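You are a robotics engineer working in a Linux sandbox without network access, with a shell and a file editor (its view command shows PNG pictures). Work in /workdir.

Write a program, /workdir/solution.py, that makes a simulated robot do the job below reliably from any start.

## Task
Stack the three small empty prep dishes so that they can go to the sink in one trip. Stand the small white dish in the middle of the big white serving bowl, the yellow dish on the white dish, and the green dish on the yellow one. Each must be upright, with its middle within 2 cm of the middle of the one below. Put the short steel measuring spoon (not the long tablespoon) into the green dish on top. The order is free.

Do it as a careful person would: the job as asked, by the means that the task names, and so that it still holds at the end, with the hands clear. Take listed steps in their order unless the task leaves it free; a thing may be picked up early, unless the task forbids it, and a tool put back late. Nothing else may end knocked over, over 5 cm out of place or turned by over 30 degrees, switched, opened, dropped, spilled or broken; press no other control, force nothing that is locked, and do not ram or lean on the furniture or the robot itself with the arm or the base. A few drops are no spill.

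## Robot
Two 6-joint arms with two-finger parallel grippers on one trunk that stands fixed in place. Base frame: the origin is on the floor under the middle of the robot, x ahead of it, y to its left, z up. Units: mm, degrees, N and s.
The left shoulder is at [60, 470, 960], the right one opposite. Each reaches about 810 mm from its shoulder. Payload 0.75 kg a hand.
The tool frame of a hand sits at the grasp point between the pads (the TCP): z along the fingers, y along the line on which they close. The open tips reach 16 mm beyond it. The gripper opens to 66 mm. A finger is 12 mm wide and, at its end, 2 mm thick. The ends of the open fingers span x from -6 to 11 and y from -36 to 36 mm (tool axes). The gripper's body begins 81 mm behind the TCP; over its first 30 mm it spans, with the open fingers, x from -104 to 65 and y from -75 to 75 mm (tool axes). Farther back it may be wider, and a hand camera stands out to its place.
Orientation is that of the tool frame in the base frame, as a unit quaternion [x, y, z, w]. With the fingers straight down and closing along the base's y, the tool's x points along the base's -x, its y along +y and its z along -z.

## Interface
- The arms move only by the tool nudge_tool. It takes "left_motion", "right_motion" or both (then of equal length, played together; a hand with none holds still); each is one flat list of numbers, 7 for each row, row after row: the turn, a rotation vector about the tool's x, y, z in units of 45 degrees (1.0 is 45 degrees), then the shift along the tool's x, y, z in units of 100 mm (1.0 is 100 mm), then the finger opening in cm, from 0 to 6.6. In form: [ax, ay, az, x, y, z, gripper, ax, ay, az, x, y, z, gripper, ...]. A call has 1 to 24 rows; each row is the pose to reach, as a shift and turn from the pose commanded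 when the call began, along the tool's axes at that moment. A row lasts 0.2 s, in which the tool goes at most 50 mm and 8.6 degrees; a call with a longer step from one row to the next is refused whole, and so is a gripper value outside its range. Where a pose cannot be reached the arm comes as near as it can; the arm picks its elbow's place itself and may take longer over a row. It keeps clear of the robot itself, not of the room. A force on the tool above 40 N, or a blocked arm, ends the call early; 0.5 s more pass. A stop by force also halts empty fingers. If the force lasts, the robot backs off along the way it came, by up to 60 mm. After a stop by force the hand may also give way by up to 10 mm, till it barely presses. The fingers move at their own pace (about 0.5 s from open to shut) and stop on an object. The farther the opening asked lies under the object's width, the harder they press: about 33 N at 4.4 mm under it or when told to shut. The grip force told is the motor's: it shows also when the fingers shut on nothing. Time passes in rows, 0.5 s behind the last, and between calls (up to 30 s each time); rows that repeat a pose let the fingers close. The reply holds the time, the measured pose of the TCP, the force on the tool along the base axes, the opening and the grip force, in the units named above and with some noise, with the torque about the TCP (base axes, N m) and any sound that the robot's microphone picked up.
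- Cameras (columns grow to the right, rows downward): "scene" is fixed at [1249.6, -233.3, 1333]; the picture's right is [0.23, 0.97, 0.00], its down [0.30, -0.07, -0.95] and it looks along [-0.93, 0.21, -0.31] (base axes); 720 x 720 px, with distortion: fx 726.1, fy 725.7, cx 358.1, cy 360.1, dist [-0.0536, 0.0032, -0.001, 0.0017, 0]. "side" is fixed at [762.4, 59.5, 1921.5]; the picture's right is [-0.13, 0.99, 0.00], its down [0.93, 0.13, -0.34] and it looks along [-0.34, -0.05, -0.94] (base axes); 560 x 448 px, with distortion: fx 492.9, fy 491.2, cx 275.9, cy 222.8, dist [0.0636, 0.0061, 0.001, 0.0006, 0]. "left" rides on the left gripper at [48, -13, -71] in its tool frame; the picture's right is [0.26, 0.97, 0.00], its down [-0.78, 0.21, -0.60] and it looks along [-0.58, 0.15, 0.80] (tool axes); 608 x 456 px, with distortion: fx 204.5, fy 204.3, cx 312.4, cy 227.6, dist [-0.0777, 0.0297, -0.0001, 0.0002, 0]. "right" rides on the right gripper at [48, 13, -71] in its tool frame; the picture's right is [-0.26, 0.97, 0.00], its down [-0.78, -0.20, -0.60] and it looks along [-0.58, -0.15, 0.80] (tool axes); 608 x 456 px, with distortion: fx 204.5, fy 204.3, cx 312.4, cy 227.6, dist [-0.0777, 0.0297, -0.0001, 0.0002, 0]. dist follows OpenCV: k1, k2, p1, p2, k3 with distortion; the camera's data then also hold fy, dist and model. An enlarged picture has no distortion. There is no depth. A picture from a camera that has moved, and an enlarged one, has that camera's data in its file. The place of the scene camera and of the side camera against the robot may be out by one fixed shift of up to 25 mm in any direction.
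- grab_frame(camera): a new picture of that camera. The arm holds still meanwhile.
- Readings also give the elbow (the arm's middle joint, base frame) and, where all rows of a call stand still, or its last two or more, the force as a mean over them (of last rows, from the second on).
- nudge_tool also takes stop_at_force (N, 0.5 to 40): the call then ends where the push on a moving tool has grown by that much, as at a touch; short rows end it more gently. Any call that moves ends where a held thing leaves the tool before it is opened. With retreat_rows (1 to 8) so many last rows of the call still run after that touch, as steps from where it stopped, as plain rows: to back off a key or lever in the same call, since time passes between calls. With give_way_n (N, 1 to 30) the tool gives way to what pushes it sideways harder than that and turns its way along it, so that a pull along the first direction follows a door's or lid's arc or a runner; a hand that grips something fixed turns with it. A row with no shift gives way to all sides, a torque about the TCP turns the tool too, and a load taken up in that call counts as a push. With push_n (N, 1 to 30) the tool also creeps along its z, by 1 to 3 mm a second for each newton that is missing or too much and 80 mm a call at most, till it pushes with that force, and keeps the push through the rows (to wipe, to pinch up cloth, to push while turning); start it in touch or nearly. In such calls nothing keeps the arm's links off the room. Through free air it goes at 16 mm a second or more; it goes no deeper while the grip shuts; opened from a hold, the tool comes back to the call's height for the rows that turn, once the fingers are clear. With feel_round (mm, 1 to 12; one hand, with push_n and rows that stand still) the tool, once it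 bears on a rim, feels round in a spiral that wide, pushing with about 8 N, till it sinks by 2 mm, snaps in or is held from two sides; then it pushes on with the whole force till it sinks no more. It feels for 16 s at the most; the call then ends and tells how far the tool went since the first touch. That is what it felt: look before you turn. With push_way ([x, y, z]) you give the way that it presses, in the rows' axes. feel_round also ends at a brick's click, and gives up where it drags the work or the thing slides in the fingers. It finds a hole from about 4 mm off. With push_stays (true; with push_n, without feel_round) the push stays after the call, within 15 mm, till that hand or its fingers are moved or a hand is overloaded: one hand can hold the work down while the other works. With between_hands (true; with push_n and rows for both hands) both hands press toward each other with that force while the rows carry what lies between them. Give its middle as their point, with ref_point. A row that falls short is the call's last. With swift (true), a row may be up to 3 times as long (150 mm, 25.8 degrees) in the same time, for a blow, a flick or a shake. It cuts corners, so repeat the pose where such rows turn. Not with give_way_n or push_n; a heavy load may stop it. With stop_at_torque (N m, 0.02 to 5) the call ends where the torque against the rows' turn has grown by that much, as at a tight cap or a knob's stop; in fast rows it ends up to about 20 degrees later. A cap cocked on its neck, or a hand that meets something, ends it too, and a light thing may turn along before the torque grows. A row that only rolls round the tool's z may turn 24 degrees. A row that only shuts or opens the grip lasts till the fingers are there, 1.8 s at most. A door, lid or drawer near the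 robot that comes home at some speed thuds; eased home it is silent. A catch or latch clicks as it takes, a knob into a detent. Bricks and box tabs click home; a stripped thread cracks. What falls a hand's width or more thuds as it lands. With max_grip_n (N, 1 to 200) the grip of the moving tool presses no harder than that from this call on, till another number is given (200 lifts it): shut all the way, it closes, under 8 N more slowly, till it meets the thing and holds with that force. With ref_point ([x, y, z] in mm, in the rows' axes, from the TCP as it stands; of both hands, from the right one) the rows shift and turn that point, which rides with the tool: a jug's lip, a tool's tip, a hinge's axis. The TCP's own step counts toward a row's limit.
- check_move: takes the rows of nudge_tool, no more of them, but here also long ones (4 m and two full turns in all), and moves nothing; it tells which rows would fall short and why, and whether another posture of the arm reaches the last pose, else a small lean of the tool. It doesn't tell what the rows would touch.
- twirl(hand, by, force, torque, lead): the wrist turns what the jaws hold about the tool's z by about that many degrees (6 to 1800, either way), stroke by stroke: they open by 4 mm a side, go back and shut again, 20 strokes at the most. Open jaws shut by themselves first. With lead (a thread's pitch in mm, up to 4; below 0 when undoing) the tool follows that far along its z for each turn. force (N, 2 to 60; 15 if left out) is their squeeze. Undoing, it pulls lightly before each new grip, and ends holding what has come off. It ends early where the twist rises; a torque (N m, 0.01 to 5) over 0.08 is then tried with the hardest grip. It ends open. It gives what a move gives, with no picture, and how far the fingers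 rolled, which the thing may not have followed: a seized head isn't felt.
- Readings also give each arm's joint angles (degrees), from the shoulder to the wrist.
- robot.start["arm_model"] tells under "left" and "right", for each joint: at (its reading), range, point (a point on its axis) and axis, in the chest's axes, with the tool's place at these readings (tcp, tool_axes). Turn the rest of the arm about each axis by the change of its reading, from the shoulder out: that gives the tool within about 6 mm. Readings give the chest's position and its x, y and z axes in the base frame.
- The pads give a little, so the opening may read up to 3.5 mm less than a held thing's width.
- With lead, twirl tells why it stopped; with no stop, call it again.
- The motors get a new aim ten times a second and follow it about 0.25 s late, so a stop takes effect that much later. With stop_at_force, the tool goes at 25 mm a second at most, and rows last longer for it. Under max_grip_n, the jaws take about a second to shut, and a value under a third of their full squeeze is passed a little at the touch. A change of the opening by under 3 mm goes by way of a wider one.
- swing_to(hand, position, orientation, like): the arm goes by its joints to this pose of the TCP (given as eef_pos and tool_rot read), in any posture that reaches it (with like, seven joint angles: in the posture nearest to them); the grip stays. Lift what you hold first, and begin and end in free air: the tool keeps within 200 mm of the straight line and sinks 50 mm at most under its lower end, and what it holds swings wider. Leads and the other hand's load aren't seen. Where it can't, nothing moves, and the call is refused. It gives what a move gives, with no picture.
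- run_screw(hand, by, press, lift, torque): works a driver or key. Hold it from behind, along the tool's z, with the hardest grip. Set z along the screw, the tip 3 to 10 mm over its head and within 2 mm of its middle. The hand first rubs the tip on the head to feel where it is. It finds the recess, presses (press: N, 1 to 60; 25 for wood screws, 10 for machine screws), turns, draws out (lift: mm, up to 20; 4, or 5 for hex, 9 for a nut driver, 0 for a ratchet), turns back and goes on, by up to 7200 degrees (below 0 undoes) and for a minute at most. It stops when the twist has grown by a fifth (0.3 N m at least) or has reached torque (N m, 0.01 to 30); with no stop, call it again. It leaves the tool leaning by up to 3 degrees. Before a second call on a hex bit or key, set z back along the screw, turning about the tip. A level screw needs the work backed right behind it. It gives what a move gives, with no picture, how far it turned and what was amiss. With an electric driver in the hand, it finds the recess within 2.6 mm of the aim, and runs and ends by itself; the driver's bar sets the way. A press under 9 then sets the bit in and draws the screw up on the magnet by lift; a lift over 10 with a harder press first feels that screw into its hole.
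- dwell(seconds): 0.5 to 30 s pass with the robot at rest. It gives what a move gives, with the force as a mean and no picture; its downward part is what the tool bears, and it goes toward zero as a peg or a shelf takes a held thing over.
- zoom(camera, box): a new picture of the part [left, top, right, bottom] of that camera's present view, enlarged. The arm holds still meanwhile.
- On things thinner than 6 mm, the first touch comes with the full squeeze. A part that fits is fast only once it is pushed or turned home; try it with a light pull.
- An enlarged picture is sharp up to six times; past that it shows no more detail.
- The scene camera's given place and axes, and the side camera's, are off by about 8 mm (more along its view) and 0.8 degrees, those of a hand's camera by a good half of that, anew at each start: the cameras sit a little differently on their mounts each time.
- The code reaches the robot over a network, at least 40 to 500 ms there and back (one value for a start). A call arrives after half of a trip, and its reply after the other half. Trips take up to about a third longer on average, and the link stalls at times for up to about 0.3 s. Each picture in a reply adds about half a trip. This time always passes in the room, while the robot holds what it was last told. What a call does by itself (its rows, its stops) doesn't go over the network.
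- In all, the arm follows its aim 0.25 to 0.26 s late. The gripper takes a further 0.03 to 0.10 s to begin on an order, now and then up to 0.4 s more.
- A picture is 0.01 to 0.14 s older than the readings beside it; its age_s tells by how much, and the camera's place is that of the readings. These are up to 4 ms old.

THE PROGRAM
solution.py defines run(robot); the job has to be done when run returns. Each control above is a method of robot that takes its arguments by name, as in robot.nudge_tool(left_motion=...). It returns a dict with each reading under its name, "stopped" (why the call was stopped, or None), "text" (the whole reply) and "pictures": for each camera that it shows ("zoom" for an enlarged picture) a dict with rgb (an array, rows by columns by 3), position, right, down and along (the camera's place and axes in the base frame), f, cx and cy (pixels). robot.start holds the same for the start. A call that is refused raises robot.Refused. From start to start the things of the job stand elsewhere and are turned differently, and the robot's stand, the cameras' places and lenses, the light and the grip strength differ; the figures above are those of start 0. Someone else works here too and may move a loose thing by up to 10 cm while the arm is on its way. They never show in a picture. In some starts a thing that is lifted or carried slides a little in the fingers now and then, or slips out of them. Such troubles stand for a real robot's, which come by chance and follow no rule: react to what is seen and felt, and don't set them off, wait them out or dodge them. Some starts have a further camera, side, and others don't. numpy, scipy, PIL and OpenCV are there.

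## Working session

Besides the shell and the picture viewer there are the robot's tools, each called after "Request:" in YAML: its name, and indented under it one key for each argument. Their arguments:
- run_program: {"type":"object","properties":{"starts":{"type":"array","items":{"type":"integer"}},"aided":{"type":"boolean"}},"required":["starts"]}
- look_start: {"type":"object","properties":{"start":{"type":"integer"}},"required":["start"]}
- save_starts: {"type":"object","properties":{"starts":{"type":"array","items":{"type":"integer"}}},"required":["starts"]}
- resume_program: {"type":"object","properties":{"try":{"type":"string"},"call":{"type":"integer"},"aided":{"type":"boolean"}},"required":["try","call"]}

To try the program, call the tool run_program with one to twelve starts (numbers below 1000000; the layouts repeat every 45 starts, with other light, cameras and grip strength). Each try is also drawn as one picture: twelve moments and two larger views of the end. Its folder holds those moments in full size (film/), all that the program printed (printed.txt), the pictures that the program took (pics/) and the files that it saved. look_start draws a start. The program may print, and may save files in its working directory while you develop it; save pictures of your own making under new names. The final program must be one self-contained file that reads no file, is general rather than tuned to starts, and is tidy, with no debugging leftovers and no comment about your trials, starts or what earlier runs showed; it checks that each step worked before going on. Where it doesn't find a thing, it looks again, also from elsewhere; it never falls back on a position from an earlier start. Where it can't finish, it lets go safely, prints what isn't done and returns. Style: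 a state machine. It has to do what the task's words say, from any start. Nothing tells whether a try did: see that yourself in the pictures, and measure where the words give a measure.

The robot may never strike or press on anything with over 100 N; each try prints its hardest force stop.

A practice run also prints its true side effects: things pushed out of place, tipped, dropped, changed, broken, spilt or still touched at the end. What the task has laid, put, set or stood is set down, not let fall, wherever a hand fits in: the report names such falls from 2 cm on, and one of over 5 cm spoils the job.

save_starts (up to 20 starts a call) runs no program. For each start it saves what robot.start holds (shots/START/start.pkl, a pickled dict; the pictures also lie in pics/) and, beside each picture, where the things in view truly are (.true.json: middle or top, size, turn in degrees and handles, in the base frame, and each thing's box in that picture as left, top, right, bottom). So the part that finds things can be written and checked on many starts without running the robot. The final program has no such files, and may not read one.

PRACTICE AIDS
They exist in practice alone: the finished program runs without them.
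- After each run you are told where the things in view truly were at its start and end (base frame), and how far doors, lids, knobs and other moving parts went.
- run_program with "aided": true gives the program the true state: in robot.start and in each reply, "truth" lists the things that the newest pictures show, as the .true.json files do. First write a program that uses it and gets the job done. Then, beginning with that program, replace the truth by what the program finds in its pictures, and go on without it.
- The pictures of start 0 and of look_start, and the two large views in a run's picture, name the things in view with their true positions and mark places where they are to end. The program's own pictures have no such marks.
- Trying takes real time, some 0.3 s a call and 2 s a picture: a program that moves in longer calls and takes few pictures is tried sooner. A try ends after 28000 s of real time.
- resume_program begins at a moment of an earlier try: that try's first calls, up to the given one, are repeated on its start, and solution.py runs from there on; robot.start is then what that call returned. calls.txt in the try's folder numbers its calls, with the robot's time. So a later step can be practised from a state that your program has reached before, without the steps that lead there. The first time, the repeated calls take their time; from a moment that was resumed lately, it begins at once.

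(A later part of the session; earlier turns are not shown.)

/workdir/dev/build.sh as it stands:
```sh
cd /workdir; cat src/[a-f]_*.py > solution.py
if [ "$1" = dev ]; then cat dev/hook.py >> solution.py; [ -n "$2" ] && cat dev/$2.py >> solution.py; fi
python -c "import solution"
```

```bash
cd /workdir; cp -r src src_ctx8; cat dev/env.py dev/sub.py dev/o.sh dev/ttip.py dev/thover.py dev/exp_drop.py dev/hook.py; ls runs
```

```text
import sys,time,pickle,json,glob,os;sys.path.insert(0,'/workdir/dev')
from lay import layout
from mont import mont,lab
for f in sorted(glob.glob('/workdir/src/[a-e]_*.py')): exec(compile(open(f).read(),f,'exec'))
np.set_printoptions(suppress=True,precision=1,linewidth=220)
def tpose(k,t):
    c=np.array(t['centre'],float); return shift(c+UP*{'bowl':50,'spoon':-9}.get(k,23))@turn(UP,t['yaw'] if k=='spoon' else 0)
def poses(s): return {k:tpose(k,t) for k,t in layout(s).items()}
def start(s): return pickle.load(open(f'/workdir/shots/{s}/start.pkl','rb'))
def rpose(r,h):
    p=shift(np.array(r[h+'_eef_pos'],float)); p[:3,:3]=Rotation.from_quat(r[h+'_tool_rot']).as_matrix(); return p
def canvas(v,z=1,g=.75): return cv2.resize((255*(np.clip(v.rgb[...,::-1],0,255)/255)**g).astype(np.uint8),None,fx=z,fy=z,interpolation=cv2.INTER_CUBIC)
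def dots(im,v,pose,edges,z=1):
    if len(edges)==0: return im
    a,o,c=edge_offsets(v,pose,edges,2)
    for u,oo,cc in zip(v.project(apply(pose,edges[:,:3])),o,c): cv2.circle(im,tuple(np.round((u+.5)*z-.5).astype(int)),1+(z>2),(255,0,0) if abs(oo)<1 and cc>.4 else (0,0,255),-1)
    return im
def show(im,v,name,pose,z=1):
    e=outline(name,place(relative(pose,v.camera))); return dots(im,v,pose,e[v.sees(apply(pose,e[:,:3]))],z)
def runlog(run):
    d=glob.glob(f'/workdir/runs/{run}*')[0]; L,M=pickle.load(open(d+'/log.pkl','rb'))
    fs=iter(sorted((f for f in glob.glob(d+'/pics/*.png') if '/000_' not in f),key=lambda f:int(os.path.basename(f).split('_')[0])))
    for e in L:
        e['dir']=d
        if e['call'] in('grab_frame','zoom'): e['file']=next(fs)
    return L,M
def picture(e):
    f=e['file']; p=json.load(open(f[:-3]+'json')); p['rgb']=cv2.imread(f)[...,::-1]; return p
def logview(e):
    p=picture(e); h=e['kw']['camera']; L=e
    if h not in HANDS: return View(p)
    cam=View(p).camera; return p,h
def rect(v,c,half=90,step=.5,z=8):
    g=np.stack(np.broadcast_arrays(*np.ogrid[c[0]-half:c[0]+half:step,c[1]-half:c[1]+half:step],910.+z),-1); return v.sample(v.rgb,v.project(g))
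def oldview(e,skew=(0,0,0),dz=0,L=None):
    """view of a log entry of the old runs, with a given misreading"""
    p=picture(e); h=e['kw']['camera']
    if h not in HANDS: v=View(p); v.counter=counter_colour(v); return v
    r=[x for x in L[:e['n']] if h+'_eef_pos' in x['r']][-1]['r']; T=rpose(r,h)
    m=next((x['mounts'][h] for x in L[e['n']:] if h in x['mounts']),np.eye(4))
    A=moved(T,np.r_[0,0,dz,np.radians(skew)])
    v=View(p,A@m@np.linalg.inv(T)); v.cover_fingers(A,r[h+'_opening']); v.tool=A
    v.counter=next((x['tints'][h] for x in L[e['n']:] if h in x['tints']),v.counter); return v
def lview(L,n,after=False):
    """view of log entry n, with the calibration of that time (or after it)"""
    e=L[n-1]; p=picture(e); h=e['kw']['camera']
    if h not in HANDS: v=View(p); v.counter=counter_colour(v); return v
    r=[x for x in L[:n] if h+'_eef_pos' in x['r']][-1]['r']; T=rpose(r,h)
    m=next((x['mounts'][h] for x in L[n:] if h in x['mounts']),np.eye(4))
    A=moved(T,(L[min(n,len(L)-1)] if after else e)['mis'][h])
    v=View(p,A@m@np.linalg.inv(T)); v.cover_fingers(A,r[h+'_opening']); v.tool=A; v.opening=r[h+'_opening']
    v.counter=next((x['tints'][h] for x in L[n:] if h in x['tints']),v.counter); return v
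def showspoon(im,v,P,z=1,col=(255,0,0)):
    pts=np.vstack([SPOON_HEAD+SPOON_HEAD_AXES*AROUND[::4,:3,0],along_handle(np.arange(-62.,27,6))])
    for u in v.project(apply(P,pts)): cv2.circle(im,tuple(np.round((u+.5)*z-.5).astype(int)),1,col,-1)
    return im
def sub(f,*pairs):
    f='/workdir/'+f; s=open(f).read()
    for a,b in zip(pairs[::2],pairs[1::2]):
        assert a in s,(f,a); s=s.replace(a,b)
    open(f,'w').write(s)
def between(f,a,b,new):
    f='/workdir/'+f; s=open(f).read(); i=s.index(a); j=s.index(b,i+1) if b else len(s)
    open(f,'w').write(s[:i]+new+s[j:])
cut -c1-185 /workdir/runs/$1/out.txt | sed 's/stopped in row/row/; s/tilt \[ *-*0\. *-*0\.\]//; s/the force on the tool passed its limit at 40 N (the readings/FORCE/; s/measure/m/; s/  */ /g' | sed -n "${2:-1,400}p"
exec(open('/workdir/dev/env.py').read())
ims=[]
for run in sys.argv[1:]:
  L,M=runlog(run)
  for name in DISHES:
    k=0; sc=0
    for e in L:
        T=e['T'].get(name,{})
        if e['call']!='grab_frame' or T.get('tilt',0)<12 or e['holding']: continue
        v=lview(L,e['n']); c=np.array(T['centre'])
        if not v.sees(c[None])[0] or (e['kw']['camera']=='scene' and sc): continue
        sc+= e['kw']['camera']=='scene'
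        t0=time.time(); s=search_tipped(v,name,tpose('bowl',e['T']['bowl'])); t0=time.time()-t0
        l,t,r,b=v.frame(c+np.vstack([ring(90,z,range(0,360,30)) for z in(-50,50)]))
        im=canvas(v,2)
        if s: show(im,v,name,s.pose,2)
        h=max(r-l,b-t); x,y=(l+r),(t+b); im=cv2.copyMakeBorder(im,600,600,600,600,0)[y+600-h:y+600+h,x+600-h:x+600+h]
        ims.append(lab(cv2.resize(im,(260,260),interpolation=cv2.INTER_CUBIC),'%s %d %s'%(run[-3:],e['n'],e['kw']['camera']))); k+=1
        print(run,e['n'],name,'%.1fs'%t0,s and 'q%.2f s%.2f err %s lean %.0f/%d az %.0f'%(s.quality,s.score,apply(s.pose,-23*UP[None])[0]-c,lean(s.pose),T['tilt'],bearing(s.pose[:3,2])))
        if k>=7: break
cv2.imwrite('/tmp/g.png',mont(ims,7))
exec(open('/workdir/dev/env.py').read())
rng=np.random.default_rng(0); ims=[]; rows=[]
for d in sorted(glob.glob('/workdir/runs/018*')+glob.glob('/workdir/runs/020*')):
    L,M=runlog(os.path.basename(d))
    for i,e in enumerate(L):
        if e['state']=='SET_DOWN' and e['call']=='grab_frame' and L[i-1]['state']=='SET_DOWN' and not any(x['call']=='grab_frame' and x['state']=='SET_DOWN' for x in L[i-3:i]):
            k=e['name']; sup=SUPPORT[k]
            if apart(tpose(k,e['T'][k]),e['things']['bowl'])>90: continue
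            v=lview(L,e['n']); P=v.tool@np.linalg.inv(L[i+1]['grip'])
            for part in shape_parts(k): v.cover(apply(P,part))
            fin=next(x for x in L[i+3:] if x['call']=='nudge_tool')['things']
            top=place(fin[sup]); bowl=place(fin['bowl'])
            off=unit(rng.normal(size=3)*[1,1,.3])*12
            s=track(v,sup,shift(top+off),12,1.5,None if sup=='bowl' else bowl-top)
            rim=v.sees(bowl+ring(125,0,range(0,360,10))).mean(); srim=v.sees(top+ring(44,0,range(0,360,10))).mean()
            far=track(v,sup,shift(top+unit(off*FLAT)*rng.uniform(35,100)),12,1.5,None if sup=='bowl' else bowl-top)
            rows.append((k,os.path.basename(d)[-3:],e['n'],180-lean(v.tool),rim,srim,s.quality,s.score,norm(place(s.pose)-top),far.quality,far.score,norm(place(far.pose)-top)))
for r in sorted(rows,key=lambda r:(r[0],r[3])): print('%s %s %d tilt %.0f rim %.2f sup %.2f q%.2f s%.2f e%.0f | far q%.2f s%.2f e%.0f'%r)

DROP=DISHES
def MAIN(job,spy):
    rng=np.random.default_rng(int(spy.start['pictures']['scene']['rgb'].astype(int).sum())%100000)
    todo={k:rng.uniform(85,175) for k in DROP}
    for arm in job.arms.values():
        def mk(arm,send):
            def g(poses):
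                k=job.name
                if job.holding and k in todo and spy.state in('CARRY','SET_DOWN') and job.stopover is None:
                    d=[apart(p@np.linalg.inv(job.grip),job.things['bowl']) for p in poses]
                    hit=[i for i,x in enumerate(d) if x<todo[k]]
                    if hit and hit[0]<21:
                        i=hit[0]; poses=poses[:i+3]; rows=[]
                        for j,pose in enumerate(poses):
                            step=twist(np.eye(4),relative(arm.command,pose)); rows+=[*np.degrees(step[3:])/45,*step[:3]/100,3.0*(j>=i)]
                        r=spy.nudge_tool(**{arm.hand+'_motion':[float(x) for x in rows]}); arm.command=poses[-1]; arm.read(r); arm.jaws=30.
                        if r['stopped']: arm.command=arm.reading
                        spy.grab_frame(camera='scene'); T=spy.T[k]
                        print('DROP',k,'at %.0f'%todo.pop(k),'-> d %.0f z %.0f tilt %s'%(apart(spy.tp(k),spy.tp('bowl')),T['centre'][2],T['tilt']))
                        raise Stopped('left the tool')
                send(poses)
            return g
        arm.send=mk(arm,arm.send)
    job.run()


# ======== dev hook
import pickle, time, traceback
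NAMES={'serving bowl':'bowl','dish of diced onion':'white','dish of chopped cilantro':'yellow','dish of lime juice':'green','steel measuring spoon':'spoon'}
np.set_printoptions(suppress=True,precision=1,linewidth=220)
class Spy:
    def __init__(s,robot):
        s.r=robot; s.start=robot.start; s.Refused=robot.Refused; s.log=[]; s.T={}; s.n=0; s.job=None; s.state=''; s.out=open('out.txt','w'); s.upd(robot.start); s.t=0
    def upd(s,r):
        for t in r.get('truth',[]):
            if t['name'] in NAMES and 'centre' in t: s.T[NAMES[t['name']]]=t
    def tp(s,k):
        t=s.T[k]; return shift(np.array(t['centre'],float)+UP*{'bowl':50,'spoon':-9}.get(k,23))@turn(UP,t['yaw'] if k=='spoon' else 0)
    def say(s,*a): print(s.n,*a,file=s.out,flush=True)
    def __getattr__(s,name):
        def f(**kw):
            r=getattr(s.r,name)(**kw); s.n+=1; s.upd(r); j=s.job; s.t=r.get('time_s',s.t)
            s.log.append(dict(n=s.n,call=name,kw=kw,state=s.state,name=j.name,hand=j.arm.hand,holding=j.holding,grip=j.grip,things=dict(j.things),mounts={k:v.pose for k,v in j.mounts.items()},tints=dict(j.tints),mis={h:a.misreading.copy() for h,a in j.arms.items()},berth=j.berth,T=dict(s.T),r={k:v for k,v in r.items() if k not in('pictures','truth')}))
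            if r.get('stopped') or 'thud' in r['text']: s.say('  TEXT',(r.get('stopped') or '')[:90],r.get(j.arm.hand+'_eef_pos'),r.get(j.arm.hand+'_contact_force'),[l for l in r['text'].split('\n') if 'ound' in l or 'thud' in l])
            return r
        return f
def run(robot):
    spy=Spy(robot); job=spy.job=Job(spy); moves=[]
    def wrap_state(st):
        f=getattr(job,st.name.lower())
        def g():
            spy.state=st.name; nx=f(); k=job.name; a=job.arm; x=''
            if k in spy.T: x='%s tilt %s'%(spy.T[k]['centre'],spy.T[k]['tilt'])
            if st is State.PLAN and job.grip is not None and nx is not State.FINISH: x+=' tilt %.0f tip %s stop %s'%(180-lean(job.grip),apply(job.grip,FINGERTIP[None])[0],None if job.stopover is None else place(job.stopover))
            spy.say('t%.0f'%spy.t,st.name,k,a.hand,'->',nx and nx.name,'open',a.opening,x); return nx
        setattr(job,st.name.lower(),g)
    for st in State: wrap_state(st)
    def wrap_see(nm):
        f=getattr(job,nm)
        def g(view,name,*a,**k):
            r=f(view,name,*a,**k)
            spy.say('   ',nm,name,'MISS' if not r else 'q%.2f s%.2f err %s tilt %s'%(r.quality,r.score,place(r.pose)-place(spy.tp(name)) if name in spy.T else place(r.pose),np.degrees(r.pose[:2,2]) if name!='spoon' else (round(bearing(r.pose[:3,0])),round(np.degrees(np.arctan2(*r.pose[2,1:3]))),spy.T.get('spoon',{}).get('yaw'),spy.T.get('spoon',{}).get('tilt'))),'' if not(r and view.arm) else view.arm.misreading[2:5]*[1,57.3,57.3]); return r
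        setattr(job,nm,g)
    wrap_see('find'); wrap_see('measure'); wrap_see('refind')
    ct=job.confirm_top
    def g3(view):
        r=ct(view)
        return r
    job.confirm_top=g3
    global glint
    gl=glint
    def glint(v,d):
        x=gl(v,d); spy.say('    glint %.3f'%x); return x
    ms=job.measure_support
    def g2(view,mm):
        k=SUPPORT[job.name]; b=place(job.things[k]); r=ms(view,mm); n=job.name
        spy.say('    support',k,r,'change',place(job.things[k])-b,'rel',(place(job.things[k])-place(spy.tp(k)))-(place(job.things[n])-place(spy.tp(n))) if k in spy.T and n in spy.T else ''); return r
    job.measure_support=g2
    fs=job.feel_and_see
    def g(view):
        r=fs(view); k=job.name; spy.say('    held',r,'open',job.arm.opening,'tip',apply(job.grip,FINGERTIP[None])[0],'tilt %.0f'%(180-lean(job.grip)),'err',place(job.things[k])-place(spy.tp(k)) if k in spy.T else '',np.degrees(job.things[k][:2,2]),spy.T.get(k,{}).get('tilt')); return r
    job.feel_and_see=g
    for a in job.arms.values():
        def mk(a,f):
            def g(path,touching=False):
                p0=a.pose; f(path,touching); moves.append(dict(n=spy.n,h=a.hand,state=spy.state,touch=touching,p0=p0,want=pose_for(a.hand,path[-1])[0],pose=a.pose,cmd=a.command,model=a.model.copy(),path=np.array(path)))
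            return g
        a.follow=mk(a,a.follow)
    try: MAIN(job,spy)
    except Exception: print(traceback.format_exc()[-900:])
    pickle.dump((spy.log,moves),open('log.pkl','wb'))

def MAIN(job,spy): job.run()
004_start0
005_start0
006_start0
007_start0
008_start1
009_start1
010_start0
010_start14
010_start5
011_start0
011_start10
011_start22
011_start32
011_start6
011_start7
012_start46
012_start47
012_start48
012_start49
012_start52
012_start53
012_start54
012_start56
012_start57
012_start58
012_start61
012_start62
013_start112
013_start90
013_start91
013_start97
014_start24
014_start34
014_start36
014_start8
015_start100
015_start108
015_start112
015_start91
015_start96
015_start97
016_start100
016_start108
016_start112
016_start116
016_start122
016_start97
017_start122
017_start135
017_start136
017_start137
017_start138
017_start139
017_start140
017_start141
017_start146
017_start154
017_start158
017_start166
018_start135
018_start136
018_start139
018_start154
018_start158
018_start166
018_start167
018_start168
018_start169
018_start170
018_start171
018_start172
019_start173
019_start174
019_start175
019_start176
019_start177
019_start178
019_start179
019_start180
020_start181
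020_start182
020_start183
020_start184
020_start185
020_start186
020_start187
020_start188
020_start189
020_start190
020_start191
020_start192
021_start183
022_start168
023_start187
024_start193
024_start194
024_start195
024_start196
024_start197
024_start198
024_start199
024_start200
```

```bash
cd /workdir; sh dev/build.sh; grep -c "support .* True" runs/0{18,20,24}*/out.txt | awk -F: '{s+=$2} END{print "true",s}'; grep "support .* False" runs/0{17,18,20,24}*/out.txt | cut -c1-200; sh dev/o.sh 024_start196 | head -120
```

```text
true 228
runs/024_start196/out.txt:249     support yellow False change [0. 0. 0.] rel [-14.4 -13.1  -0.4]
runs/024_start196/out.txt:253     support yellow False change [0. 0. 0.] rel [-13.5 -13.5   0. ]
runs/024_start196/out.txt:255     support yellow False change [0. 0. 0.] rel [-14.  -13.4  -0.1]
3 find bowl q0.75 s0.54 err [ -9. -20.4 14.2] [-1.4 1.9 -0.6]
3 find white MISS 
3 find yellow MISS 
3 find green q0.65 s0.55 err [ 3.1 2.4 -0.8] [-0.6 1.9 -0.5]
4 find spoon q0.71 s0.71 err [ 3.5 -2.1 0. ] tilt (-94, 0, -96.0, 0) [-0.6 1.9 -0.5]
7 find bowl q0.93 s0.75 err [-8.8 -2.4 0.3] [-0.5 -0.5 0.3]
7 find white q0.93 s0.34 err [-2.9 -5.4 2.3] [-3.1 -1.1 0.6]
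7 find yellow q0.82 s0.63 err [ -7.2 -15. -3.4] [-2.8 -1. 0.5]
7 find green MISS 
7 t20 SURVEY None left -> INSPECT open 66.0 
9 refind bowl q0.95 s0.79 err [-2.8 -1.1 0. ] [-3. -0.8 0.6]
9 t26 INSPECT white left -> LOCATE open 66.0 [383.0, 366.0, 933.0] tilt 0
11 refind white q0.95 s0.86 err [-5.3 -1.3 1. ] [-4.3 -1. 0.6]
11 t32 LOCATE white left -> PLAN open 66.0 [383.0, 366.0, 933.0] tilt 0
11 t32 PLAN white left -> APPROACH open 66.0 [383.0, 366.0, 933.0] tilt 0 tilt 10 tip [ 1.6 -42. -18. ] stop None
14 m white q0.90 s0.80 err [-0.2 -2.4 -0. ] [-4.4 -1.2 0.5]
16 m white MISS 
16 t42 APPROACH white left -> LOCATE open 30.0 [389.0, 426.0, 933.0] tilt 0
19 refind white q0.96 s0.35 err [-2.9 -3.5 0.2] [-4.6 -1.4 0.6]
19 t47 LOCATE white left -> PLAN open 66.0 [389.0, 426.0, 933.0] tilt 0
19 t47 PLAN white left -> APPROACH open 66.0 [389.0, 426.0, 933.0] tilt 0 tilt 10 tip [ 1.6 42. -18. ] stop None
22 m white q0.87 s0.75 err [-3.9 -0.3 -0.1] [-4.6 -1.5 0.1]
24 m white q0.83 s0.71 err [-3.7 0.4 -0.2] [-4.4 -1.3 -0.1]
26 m white q0.71 s0.61 err [-3.7 0.8 -0.3] [-4.2 -1. -0.1]
26 t61 APPROACH white left -> GRASP open 30.0 [389.0, 426.0, 933.0] tilt 0
29 held True open 5.0 tip [ 0.6 40.9 -17.1] tilt 10 err [-2.8 -0.3 -0.5] [ 0.4 -2.7] 3
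29 t65 GRASP white left -> CARRY open 5.0 [387.0, 427.0, 952.0] tilt 3
35 t77 RECOVER white left -> INSPECT open 30.0 [385.0, 256.0, 954.0] tilt 87
37 refind bowl q0.95 s0.78 err [-1.7 -0.6 -0.7] [-3.8 -0.8 0.1]
37 t81 INSPECT white left -> LOCATE open 66.0 [385.0, 256.0, 954.0] tilt 87
40 refind white MISS 
42 refind white MISS 
42 t94 LOCATE white left -> LOCATE open 66.0 [385.0, 256.0, 954.0] tilt 87
45 find white MISS 
46 find white MISS 
49 find white MISS 
50 find white MISS 
53 find white MISS 
54 find white MISS 
57 find white MISS 
58 find white MISS 
61 find white MISS 
62 find white MISS 
65 find white q0.47 s0.25 err [ -9.5 -18.9 -22. ] [-3.8 -1.2 0.2]
67 refind white MISS 
69 refind white MISS 
69 t179 LOCATE white left -> LOCATE open 66.0 [385.0, 256.0, 954.0] tilt 87
73 find white MISS 
74 find white MISS 
79 find white q0.95 s0.48 err [ 0.5 15.3 -21.1] tilt [ 4.7 57.1] [-3.8 -1.2 0.2]
81 refind white q0.91 s0.83 err [ -0.8 21.7 -22. ] tilt [ 5.1 57. ] [-3.8 -1.2 0.2]
81 t220 LOCATE white left -> PLAN open 66.0 [385.0, 256.0, 954.0] tilt 87
81 t220 PLAN white left -> APPROACH open 66.0 [385.0, 256.0, 954.0] tilt 87 tilt 25 tip [ 3.5 42. -15. ] stop None
85 m white q0.86 s0.74 err [ 3.1 22.2 -23.4] tilt [ 2.6 57.2] [-3.8 -1.2 0.2]
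87 m white q0.73 s0.64 err [ 1.5 23.1 -24.2] tilt [ 4.1 57.1] [-3.8 -1.2 0.2]
89 m white q0.71 s0.62 err [ 2.6 23.3 -25. ] tilt [ 3.4 57.2] [-3.8 -1.2 0.2]
89 t246 APPROACH white left -> GRASP open 30.0 [385.0, 256.0, 954.0] tilt 87
92 held True open 5.5 tip [ 3.8 40. -14.9] tilt 25 err [ 2.5 24.2 -27.3] [ 5.7 56.9] 91
92 t251 GRASP white left -> CARRY open 5.5 [387.0, 259.0, 975.0] tilt 91
96 held True open 5.2 tip [ 3.8 40. -14.9] tilt 25 err [-1.6 2.3 0.5] [-0.2 -0.8] 1
96 refind bowl q0.97 s0.52 err [-2.5 0.9 0. ] [-3.2 -1.2 0.3]
96 t265 CARRY white left -> SET_DOWN open 5.2 [381.0, 101.0, 1053.0] tilt 1
98 held True open 5.2 tip [ 3.8 40. -14.9] tilt 25 err [-1.5 2.7 1. ] [-0.2 -0.1] 1
98 support bowl True change [0.5 0. 0.1] rel [-0.5 -1.7 -0.9]
100 held True open 5.5 tip [ 4.4 41. -14.9] tilt 25 err [-2.3 0.7 1.4] [ 0.1 -0.5] 1
100 support bowl True change [0. 0. 0.] rel [ 0.4 0.2 -1.3]
106 t283 SET_DOWN white left -> INSPECT open 30.5 [384.0, 104.0, 941.0] tilt 0
108 refind bowl q0.95 s0.78 err [-2.8 0.5 -0.1] [-2.9 -0.5 0.5]
108 m white q0.89 s0.81 err [-4.6 1.9 3.8] [-2.9 -0.5 0.5]
108 t287 INSPECT yellow left -> LOCATE open 66.0 [658.0, 238.0, 933.0] tilt 0
110 refind yellow q0.88 s0.79 err [-6. -2.2 -0.4] [-2.7 -1. 0.9]
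110 t293 LOCATE yellow left -> PLAN open 66.0 [658.0, 238.0, 933.0] tilt 0
110 t293 PLAN yellow left -> APPROACH open 66.0 [658.0, 238.0, 933.0] tilt 0 tilt 31 tip [ 5.4 -42. -18. ] stop None
113 m yellow q0.90 s0.82 err [-2.1 -2.8 -0.2] [-2.5 -1.4 1. ]
115 m yellow q0.88 s0.79 err [-1.4 -2.7 -0.2] [-2.4 -1.6 1. ]
118 m yellow q0.82 s0.73 err [-0.8 -2. -0.2] [-2.4 -1.6 0.9]
118 t304 APPROACH yellow left -> GRASP open 30.0 [658.0, 238.0, 933.0] tilt 0
121 held True open 5.5 tip [ 5.3 -40.2 -17.7] tilt 30 err [-0.2 -0.7 -0.9] [1.5 2.2] 3
121 t308 GRASP yellow left -> CARRY open 5.5 [649.0, 239.0, 951.0] tilt 3
123 TEXT [418.2, 140.6, 1133.0] [14.6, -12.9, 8.3] ['heard: thud']
127 t319 RECOVER yellow left -> INSPECT open 30.5 [524.0, 203.0, 933.0] tilt 0
129 refind bowl q0.95 s0.78 err [-3.9 -1.8 0.2] [-3.1 -1.1 0.8]
129 m white q0.88 s0.79 err [-5.8 -0.9 4. ] [-3.1 -1.1 0.8]
129 t322 INSPECT yellow left -> LOCATE open 66.0 [524.0, 203.0, 933.0] tilt 0
131 refind yellow MISS 
133 refind yellow MISS 
133 t334 LOCATE yellow left -> LOCATE open 66.0 [524.0, 203.0, 933.0] tilt 0
137 find yellow MISS 
138 find yellow q0.91 s0.75 err [-12.8 -19. 19.8] 
141 refind yellow q0.68 s0.58 err [-5.9 -1.6 0.3] [-4. -1.1 1.1]
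141 t358 LOCATE yellow left -> PLAN open 66.0 [524.0, 203.0, 933.0] tilt 0
141 t358 PLAN yellow left -> APPROACH open 66.0 [524.0, 203.0, 933.0] tilt 0 tilt 19 tip [ 3.1 42. -18. ] stop None
144 m yellow q0.69 s0.60 err [-4.8 -2.4 -0. ] [-3.6 -0.8 1. ]
146 m yellow MISS 
146 t370 APPROACH yellow left -> LOCATE open 30.0 [524.0, 203.0, 933.0] tilt 0
149 refind yellow q0.82 s0.74 err [-6.2 -0.4 0.3] [-3.9 -0.9 1. ]
149 t378 LOCATE yellow left -> PLAN open 66.0 [524.0, 203.0, 933.0] tilt 0
149 t378 PLAN yellow left -> APPROACH open 66.0 [524.0, 203.0, 933.0] tilt 0 tilt 10 tip [ 1.6 -42. -18. ] stop None
153 m yellow q0.78 s0.70 err [-2.6 -0.8 -0.1] [-3.8 -0.6 1. ]
155 m yellow q0.78 s0.69 err [-1.8 -0.7 -0.2] [-3.7 -0.4 0.9]
157 m yellow q0.77 s0.69 err [-1.3 -1.4 -0.3] [-3.6 -0.3 0.7]
157 t393 APPROACH yellow left -> GRASP open 30.0 [524.0, 203.0, 933.0] tilt 0
160 held True open 5.2 tip [ 2.4 -40.2 -20.9] tilt 10 err [ 0.4 -1.7 0.1] [ 4.3 -1.8] 4
160 t397 GRASP yellow left -> CARRY open 5.2 [523.0, 208.0, 952.0] tilt 4
163 held True open 5.2 tip [ 2.4 -39.7 -19.9] tilt 11 err [ 0.5 -1.4 1.4] [-0.5 -0.7] 1
163 refind bowl q0.94 s0.66 err [-0.9 -3.3 -0.1] [-3.7 -0.4 0.5]
163 t405 CARRY yellow left -> SET_DOWN open 5.2 [333.0, 146.0, 1059.0] tilt 1
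165 held True open 5.2 tip [ 2.6 -39.9 -20.1] tilt 11 err [ 0.2 -0.8 1.2] [-0.2 0.2] 1
165 support white True change [0.5 2.9 0. ] rel [-1.3 0.3 -1.2]
167 held True open 5.2 tip [ 2.8 -39.8 -19.9] tilt 11 err [-0.2 -1.1 1.2] [0.5 0.1] 1
167 support white True change [ 0.5 -0.6 0.2] rel [-0.4 -0. -1. ]
173 t422 SET_DOWN yellow left -> INSPECT open 30.2 [379.0, 109.0, 987.0] tilt 0
175 refind bowl q0.95 s0.78 err [-2.4 0.8 -0.4] [-3. -0.3 0.5]
175 m yellow q0.70 s0.63 err [-2.6 1.4 0.5] [-3. -0.3 0.5]
175 t426 INSPECT green left -> LOCATE open 66.0 [586.0, -161.0, 933.0] tilt 0
178 refind green q0.77 s0.69 err [-3.1 -1.4 0.1] [-0.1 2.2 0.6]
178 t437 LOCATE green right -> PLAN open 66.0 [586.0, -161.0, 933.0] tilt 0
178 t437 PLAN green right -> APPROACH open 66.0 [586.0, -161.0, 933.0] tilt 0 tilt 43 tip [ 8.4 42. -18. ] stop None
181 m green q0.77 s0.69 err [-0.8 0.7 0.9] [-3.6 2.9 0.4]
183 m green q0.82 s0.74 err [-0.3 0.8 0.4] [-4. 3. 0.4]
```

```bash
cd /workdir; sh dev/o.sh 024_start196 | sed -n 121,220p; cat runs/024_start196/printed.txt
```

```text
186 m green q0.75 s0.64 err [0.5 1.6 0.3] [-4. 3.2 0.4]
186 t453 APPROACH green right -> GRASP open 30.0 [586.0, -161.0, 933.0] tilt 0
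189 held True open 6.5 tip [ 8.5 40.6 -16.3] tilt 41 err [-0.6 0.4 0.6] [-1.5 -1.3] 2
189 t457 GRASP green right -> CARRY open 6.5 [583.0, -163.0, 947.0] tilt 2
193 held True open 6.5 tip [ 6.2 41. -15.8] tilt 42 err [ 2.1 1.5 -3.7] [0.2 1.3] 3
193 refind bowl q0.92 s0.69 err [2. 4.2 0.6] [-2.6 3.1 0.7]
193 t468 CARRY green right -> SET_DOWN open 6.5 [352.0, 0.0, 1108.0] tilt 3
199 t477 RECOVER green right -> INSPECT open 30.5 [365.0, 36.0, 984.0] tilt 41
202 refind bowl q0.94 s0.77 err [-3.1 1.4 -0.1] [-2.9 -0.2 0.6]
202 m yellow q0.75 s0.63 err [-2.6 1.7 0.9] [-2.9 -0.2 0.6]
202 t488 INSPECT yellow left -> LOCATE open 66.0 [384.0, 126.0, 987.0] tilt 0
204 refind yellow q0.75 s0.68 err [-3. 1.6 0.9] [-2.9 -0.2 0.6]
204 t491 LOCATE yellow left -> PLAN open 66.0 [384.0, 126.0, 987.0] tilt 0
204 t491 PLAN yellow left -> APPROACH open 66.0 [384.0, 126.0, 987.0] tilt 0 tilt 10 tip [ 1.6 42. -18. ] stop None
207 m yellow q0.80 s0.69 err [-2.3 2.6 1.6] [-2.9 -0.2 0.6]
209 m yellow q0.77 s0.67 err [-1.7 2.3 1.5] [-2.9 -0.2 0.6]
211 m yellow q0.54 s0.48 err [-1.4 1.6 1.8] [-2.9 -0.2 0.6]
211 t511 APPROACH yellow left -> GRASP open 30.0 [384.0, 126.0, 987.0] tilt 0
214 held True open 4.0 tip [ -0. 40.3 -18.1] tilt 11 err [-2.2 1.4 1.7] [-0.4 -1.9] 3
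214 t515 GRASP yellow left -> CARRY open 4.0 [385.0, 129.0, 1007.0] tilt 3
217 held True open 4.0 tip [ -0.2 40.7 -17.4] tilt 11 err [-1.9 2.1 1.3] [ 0. -0.8] 1
217 refind bowl q0.77 s0.57 err [-7. -1.6 0.2] [-2.7 -0.6 0.8]
217 t521 CARRY yellow left -> SET_DOWN open 4.0 [336.0, 188.0, 1055.0] tilt 1
219 held True open 4.0 tip [ 0.1 41. -16.6] tilt 12 err [-2.6 2.2 1.2] [ 0.9 -0.5] 1
219 support white True change [0. 0. 0.] rel [-10.1 -18.1 -1. ]
221 held True open 4.0 tip [ -0.4 40.6 -17.3] tilt 11 err [-2.1 1.8 2. ] [-0.7 0. ] 2
221 support white True change [0. 0. 0.] rel [-10.6 -17.6 -1.8]
227 t541 SET_DOWN yellow left -> INSPECT open 30.2 [375.0, 106.0, 988.0] tilt 1
229 refind bowl q0.95 s0.78 err [-3.5 0.5 0. ] [-2.7 -0.4 0.7]
229 m yellow q0.74 s0.66 err [-4.3 1.6 1.4] [-2.7 -0.4 0.7]
229 t544 INSPECT green left -> LOCATE open 66.0 [366.0, 32.0, 977.0] tilt 54
231 refind green MISS 
233 refind green q0.84 s0.55 err [ 4.3 16. -10.6] tilt [12.4 45. ] [-2.7 -0.4 0.7]
233 t555 LOCATE green left -> PLAN open 66.0 [366.0, 32.0, 977.0] tilt 54
233 t555 PLAN green left -> APPROACH open 66.0 [366.0, 32.0, 977.0] tilt 54 tilt 19 tip [ 3.1 -42. -18. ] stop None
236 m green q0.57 s0.50 err [ 4.1 20.9 -8.1] tilt [10.9 44.2] [-2.7 -0.4 0.7]
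238 m green q0.57 s0.51 err [ 2.9 20.5 -8.4] tilt [11.3 44. ] [-2.7 -0.4 0.7]
241 m green q0.55 s0.49 err [ 4.2 18.6 -8.8] tilt [11.5 44.5] [-2.7 -0.4 0.7]
241 t571 APPROACH green left -> GRASP open 29.5 [365.0, 33.0, 977.0] tilt 54
244 held True open 5.5 tip [ 3.2 -40.1 -20.1] tilt 19 err [ 3.7 20. -8.8] [11.1 45.3] 55
244 t575 GRASP green left -> CARRY open 5.5 [364.0, 31.0, 994.0] tilt 55
247 held True open 5.5 tip [ 3.1 -39.8 -20.4] tilt 20 err [ 0.9 -0.4 2.1] [0.4 0.4] 1
247 refind bowl q0.95 s0.70 err [-1. -2.3 0.4] [-3.6 -0.3 0.7]
247 t584 CARRY green left -> SET_DOWN open 5.5 [321.0, 150.0, 1106.0] tilt 1
249 held True open 5.5 tip [ 2.9 -40. -20.4] tilt 19 err [ 0.5 -0.8 1.8] [0.3 0.1] 1
249 support yellow False change [0. 0. 0.] rel [-14.4 -13.1 -0.4]
249 t588 SET_DOWN green left -> CARRY open 5.5 [367.0, 106.0, 1089.0] tilt 1
251 held True open 5.5 tip [ 2.5 -39.9 -20. ] tilt 20 err [-0. -0.3 1.1] [-0.2 0.1] 1
251 refind bowl q0.95 s0.67 err [-0.6 -2. 0.2] [-3.9 -0.2 0.7]
251 t591 CARRY green left -> SET_DOWN open 5.5 [330.0, 147.0, 1104.0] tilt 1
253 held True open 5.5 tip [ 2.9 -40.1 -20.4] tilt 19 err [-0. -0.2 1.2] [-0.1 0. ] 1
253 support yellow False change [0. 0. 0.] rel [-13.5 -13.5 0. ]
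255 held True open 5.5 tip [ 2.6 -40.1 -20.2] tilt 19 err [ 0.4 -0.2 1.3] [0.2 0.2] 1
255 support yellow False change [0. 0. 0.] rel [-14. -13.4 -0.1]
261 t607 SET_DOWN green left -> INSPECT open 30.2 [332.0, 84.0, 982.0] tilt 77
263 refind bowl q0.95 s0.78 err [-2.8 0.7 -0.4] [-3. -0.3 0.6]
263 m green MISS 
265 refind bowl q0.95 s0.78 err [-1.7 0.8 0.3] [-3.2 -0.2 0.4]
265 m green MISS 
267 refind bowl q0.95 s0.78 err [-3.6 1.3 -0.1] [-2.6 -0.4 0.7]
267 m green MISS 
267 t622 INSPECT green left -> INSPECT open 66.0 [332.0, 84.0, 982.0] tilt 77
269 refind bowl q0.95 s0.78 err [-3.4 0.8 -0. ] [-2.6 -0.4 0.7]
269 m yellow MISS 
271 refind bowl q0.96 s0.79 err [-2.3 0.1 0.5] [-2.8 -0.3 0.5]
271 m yellow MISS 
273 refind bowl q0.95 s0.78 err [-3.3 1.1 -0.1] [-2.5 -0.4 0.7]
273 m yellow MISS 
273 t637 INSPECT green left -> INSPECT open 66.0 [332.0, 84.0, 982.0] tilt 77
275 refind bowl q0.95 s0.78 err [-3.5 0.6 -0. ] [-2.5 -0.4 0.7]
275 m white MISS 
277 refind bowl q0.95 s0.79 err [-2.4 0.7 0.6] [-2.8 -0.3 0.6]
277 m white MISS 
279 refind bowl q0.95 s0.78 err [-3.8 0.9 0. ] [-2.6 -0.4 0.8]
279 m white MISS 
279 t653 INSPECT green left -> INSPECT open 66.0 [332.0, 84.0, 982.0] tilt 77
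281 refind bowl q0.95 s0.78 err [-3.3 0.7 0.1] [-2.7 -0.4 0.7]
281 t658 INSPECT white left -> LOCATE open 66.0 [397.0, 108.0, 941.0] tilt 0
284 find white MISS 
285 find white MISS 
288 find white MISS 
289 find white MISS 
292 find white MISS 
293 find white MISS 
296 find white MISS 
297 find white MISS 
300 find white MISS 
301 find white MISS 
304 find white MISS 
305 find white MISS 
309 find white MISS 
310 find white MISS 
315 find white MISS 
316 find white MISS 
316 t772 LOCATE white left -> FINISH open 66.0 [397.0, 108.0, 941.0] tilt 0
318 t785 FINISH white left -> None open 66.0 [397.0, 108.0, 941.0] tilt 0
DROP white at 99 -> d 151 z 954 tilt 87
CARRY: left the tool
DROP yellow at 163 -> d 173 z 933 tilt 0
CARRY: left the tool
DROP green at 145 -> d 71 z 984 tilt 41
SET_DOWN: left the tool
The white is not to be seen.
Not in place: white, yellow, green, spoon
```

```bash
cd /workdir; export OMP_NUM_THREADS=1; python dev/ttip.py 024_start193 024_start195 024_start196 024_start200
```

```text
024_start193 29 white 1.6s None
024_start193 31 white 1.6s None
024_start193 34 white 1.4s None
024_start193 36 white 1.5s None
024_start193 39 white 1.5s None
024_start193 41 white 1.6s None
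024_start193 44 white 1.4s None
024_start195 39 white 1.5s None
024_start195 41 white 1.5s None
024_start195 45 white 1.7s None
024_start195 48 white 1.7s None
024_start195 52 white 1.6s None
024_start195 75 white 1.5s None
024_start196 37 white 1.5s None
024_start196 40 white 1.5s None
024_start196 45 white 1.5s None
024_start196 46 white 1.7s None
024_start196 49 white 1.5s None
024_start196 53 white 1.5s None
024_start196 65 white 1.4s None
024_start196 263 yellow 0.2s None
024_start196 265 yellow 1.4s None
024_start196 267 yellow 0.2s None
024_start196 269 yellow 0.2s None
024_start196 271 yellow 1.4s None
024_start196 273 yellow 0.2s None
024_start196 275 yellow 0.2s None
024_start196 202 green 1.4s None
024_start196 204 green 1.3s None
024_start196 207 green 1.3s None
024_start196 209 green 1.2s None
024_start196 211 green 1.1s None
024_start196 229 green 1.4s None
024_start196 231 green 1.4s None
024_start200 32 white 1.5s None
024_start200 35 white 1.5s None
024_start200 36 white 1.7s None
024_start200 39 white 1.5s None
024_start200 41 white 1.5s None
024_start200 43 white 1.5s None
024_start200 47 white 1.5s None
```

View /tmp/g.png

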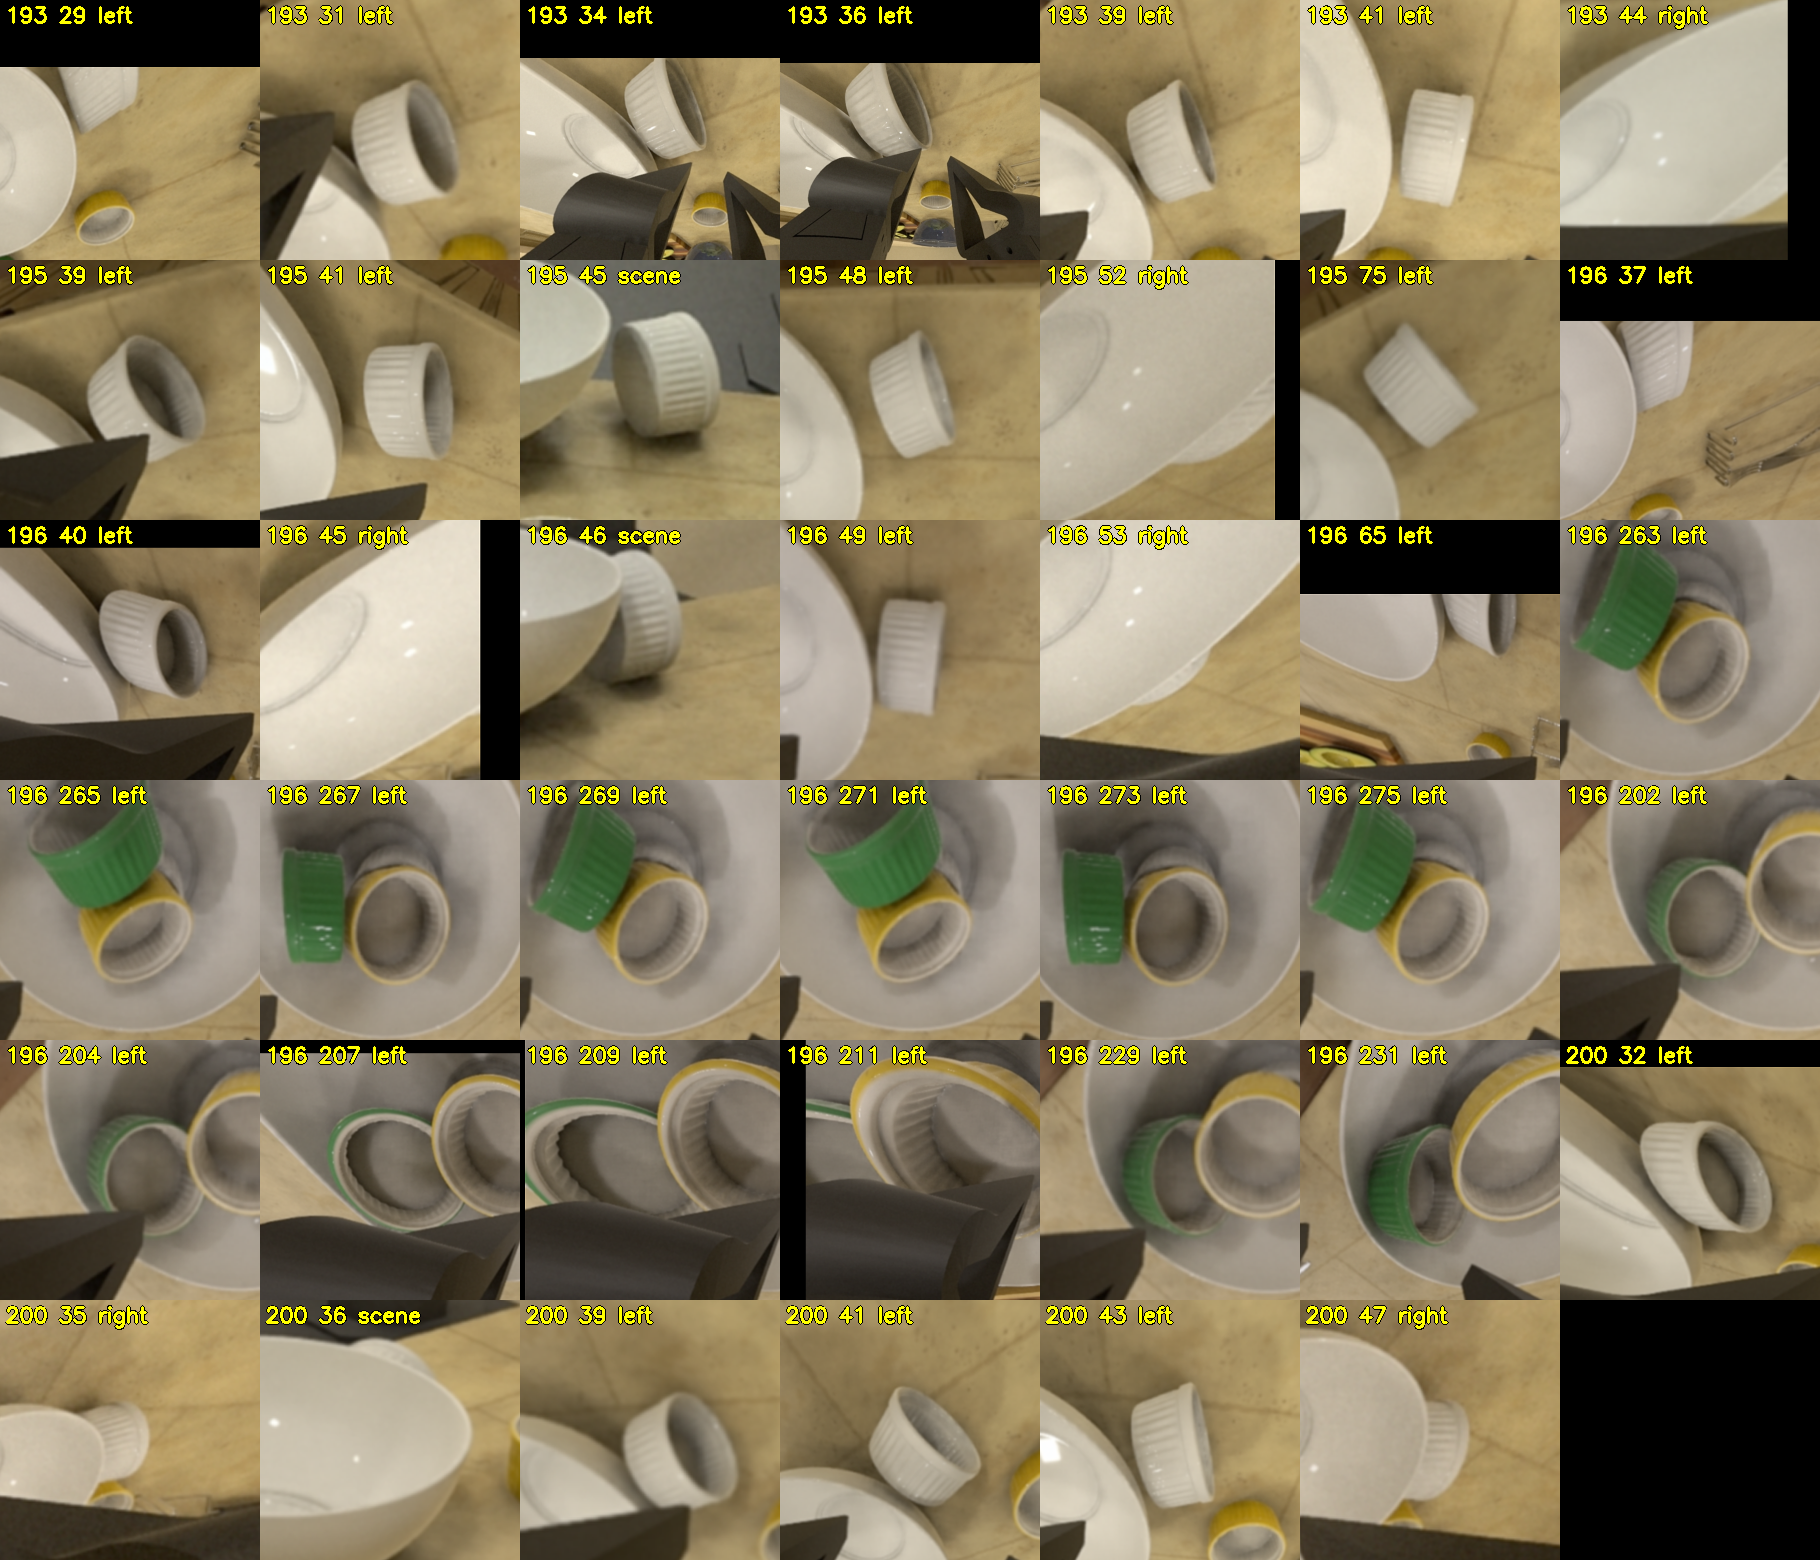

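```bash
cd /workdir; export OMP_NUM_THREADS=1; cat dev/slips.py; python dev/slips.py 2>&1 | tail -50
```

```text
exec(open('/workdir/dev/env.py').read())
for d in sorted(glob.glob('/workdir/runs/0[01]*')):
    if os.path.basename(d)<(sys.argv[1] if len(sys.argv)>1 else '008') or not os.path.exists(d+'/log.pkl'): continue
    try: L,M=pickle.load(open(d+'/log.pkl','rb'))
    except Exception as e: continue
    for i,e in enumerate(L):
        if 'left the tool' in (e['r'].get('stopped') or ''):
            k=e['name']; h=e['hand']; p=np.array(e['r'][h+'_eef_pos']); nx=next((x for x in L[i+1:] if x['state'] in('LOCATE',)),L[-1]); T=nx['T']
            b=np.array(T['bowl']['centre']) if 'bowl' in T else 0*p
            print(os.path.basename(d),e['state'],k,'tcp',p,'bowl d %.0f'%norm((p-b)*FLAT),'lands',T.get(k,{}).get('centre'),'tilt',T.get(k,{}).get('tilt'),'d %.0f'%norm((np.array(T.get(k,{}).get('centre',b))-b)*FLAT))
009_start1 CARRY white tcp [ 333.6  279.7 1056.7] bowl d 316 lands [330.0, 269.0, 933.0] tilt 0 d 308
009_start1 RECOVER yellow tcp [460.4 266.  981.6] bowl d 279 lands [440.0, 227.0, 933.0] tilt 0 d 240
014_start8 CARRY yellow tcp [ 540.8  185.5 1093.3] bowl d 247 lands [550.0, 155.0, 933.0] tilt 0 d 228
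015_start91 CARRY white tcp [ 331.4  285.7 1090.6] bowl d 323 lands [336.0, 319.0, 933.0] tilt 0 d 352
015_start91 CARRY white tcp [ 431.5  388.4 1084.2] bowl d 402 lands [455.0, 412.0, 933.0] tilt 0 d 425
015_start91 CARRY green tcp [ 518.9 -293.  1054.6] bowl d 287 lands [501.0, -260.0, 933.0] tilt 0 d 251
016_start100 CARRY yellow tcp [ 714.   198.6 1046.9] bowl d 327 lands [726.0, 162.0, 933.0] tilt 0 d 309
016_start108 CARRY green tcp [ 538.4  -80.7 1096.4] bowl d 124 lands [644.0, -178.0, 933.0] tilt 0 d 257
016_start112 CARRY yellow tcp [ 615.9  246.2 1089.5] bowl d 243 lands [634.0, 251.0, 933.0] tilt 0 d 253
016_start116 CARRY spoon tcp [ 418.5  -79.  1157.9] bowl d 150 lands [403.0, -86.0, 919.0] tilt 0 d 165
016_start122 CARRY white tcp [ 373.6  117.7 1039.4] bowl d 318 lands [352.0, 157.0, 933.0] tilt 0 d 362
017_start140 CARRY white tcp [ 333.3  285.9 1057.3] bowl d 354 lands [326.0, 274.0, 933.0] tilt 0 d 343
017_start140 CARRY green tcp [ 584.5 -193.1 1079.8] bowl d 250 lands [625.0, -182.0, 933.0] tilt 0 d 281
017_start146 CARRY yellow tcp [ 521.3  252.9 1092.1] bowl d 169 lands [549.0, 282.0, 933.0] tilt 0 d 208
017_start146 CARRY spoon tcp [ 371.  -157.6 1094. ] bowl d 317 lands [393.0, -75.0, 921.0] tilt 173 d 234
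017_start158 CARRY white tcp [ 440.3  477.  1066.4] bowl d 363 lands [437.0, 489.0, 933.0] tilt 0 d 376
018_start168 CARRY green tcp [ 359.2 -116.3 1125.1] bowl d 127 lands [379.0, -177.0, 955.0] tilt 77 d 155
```

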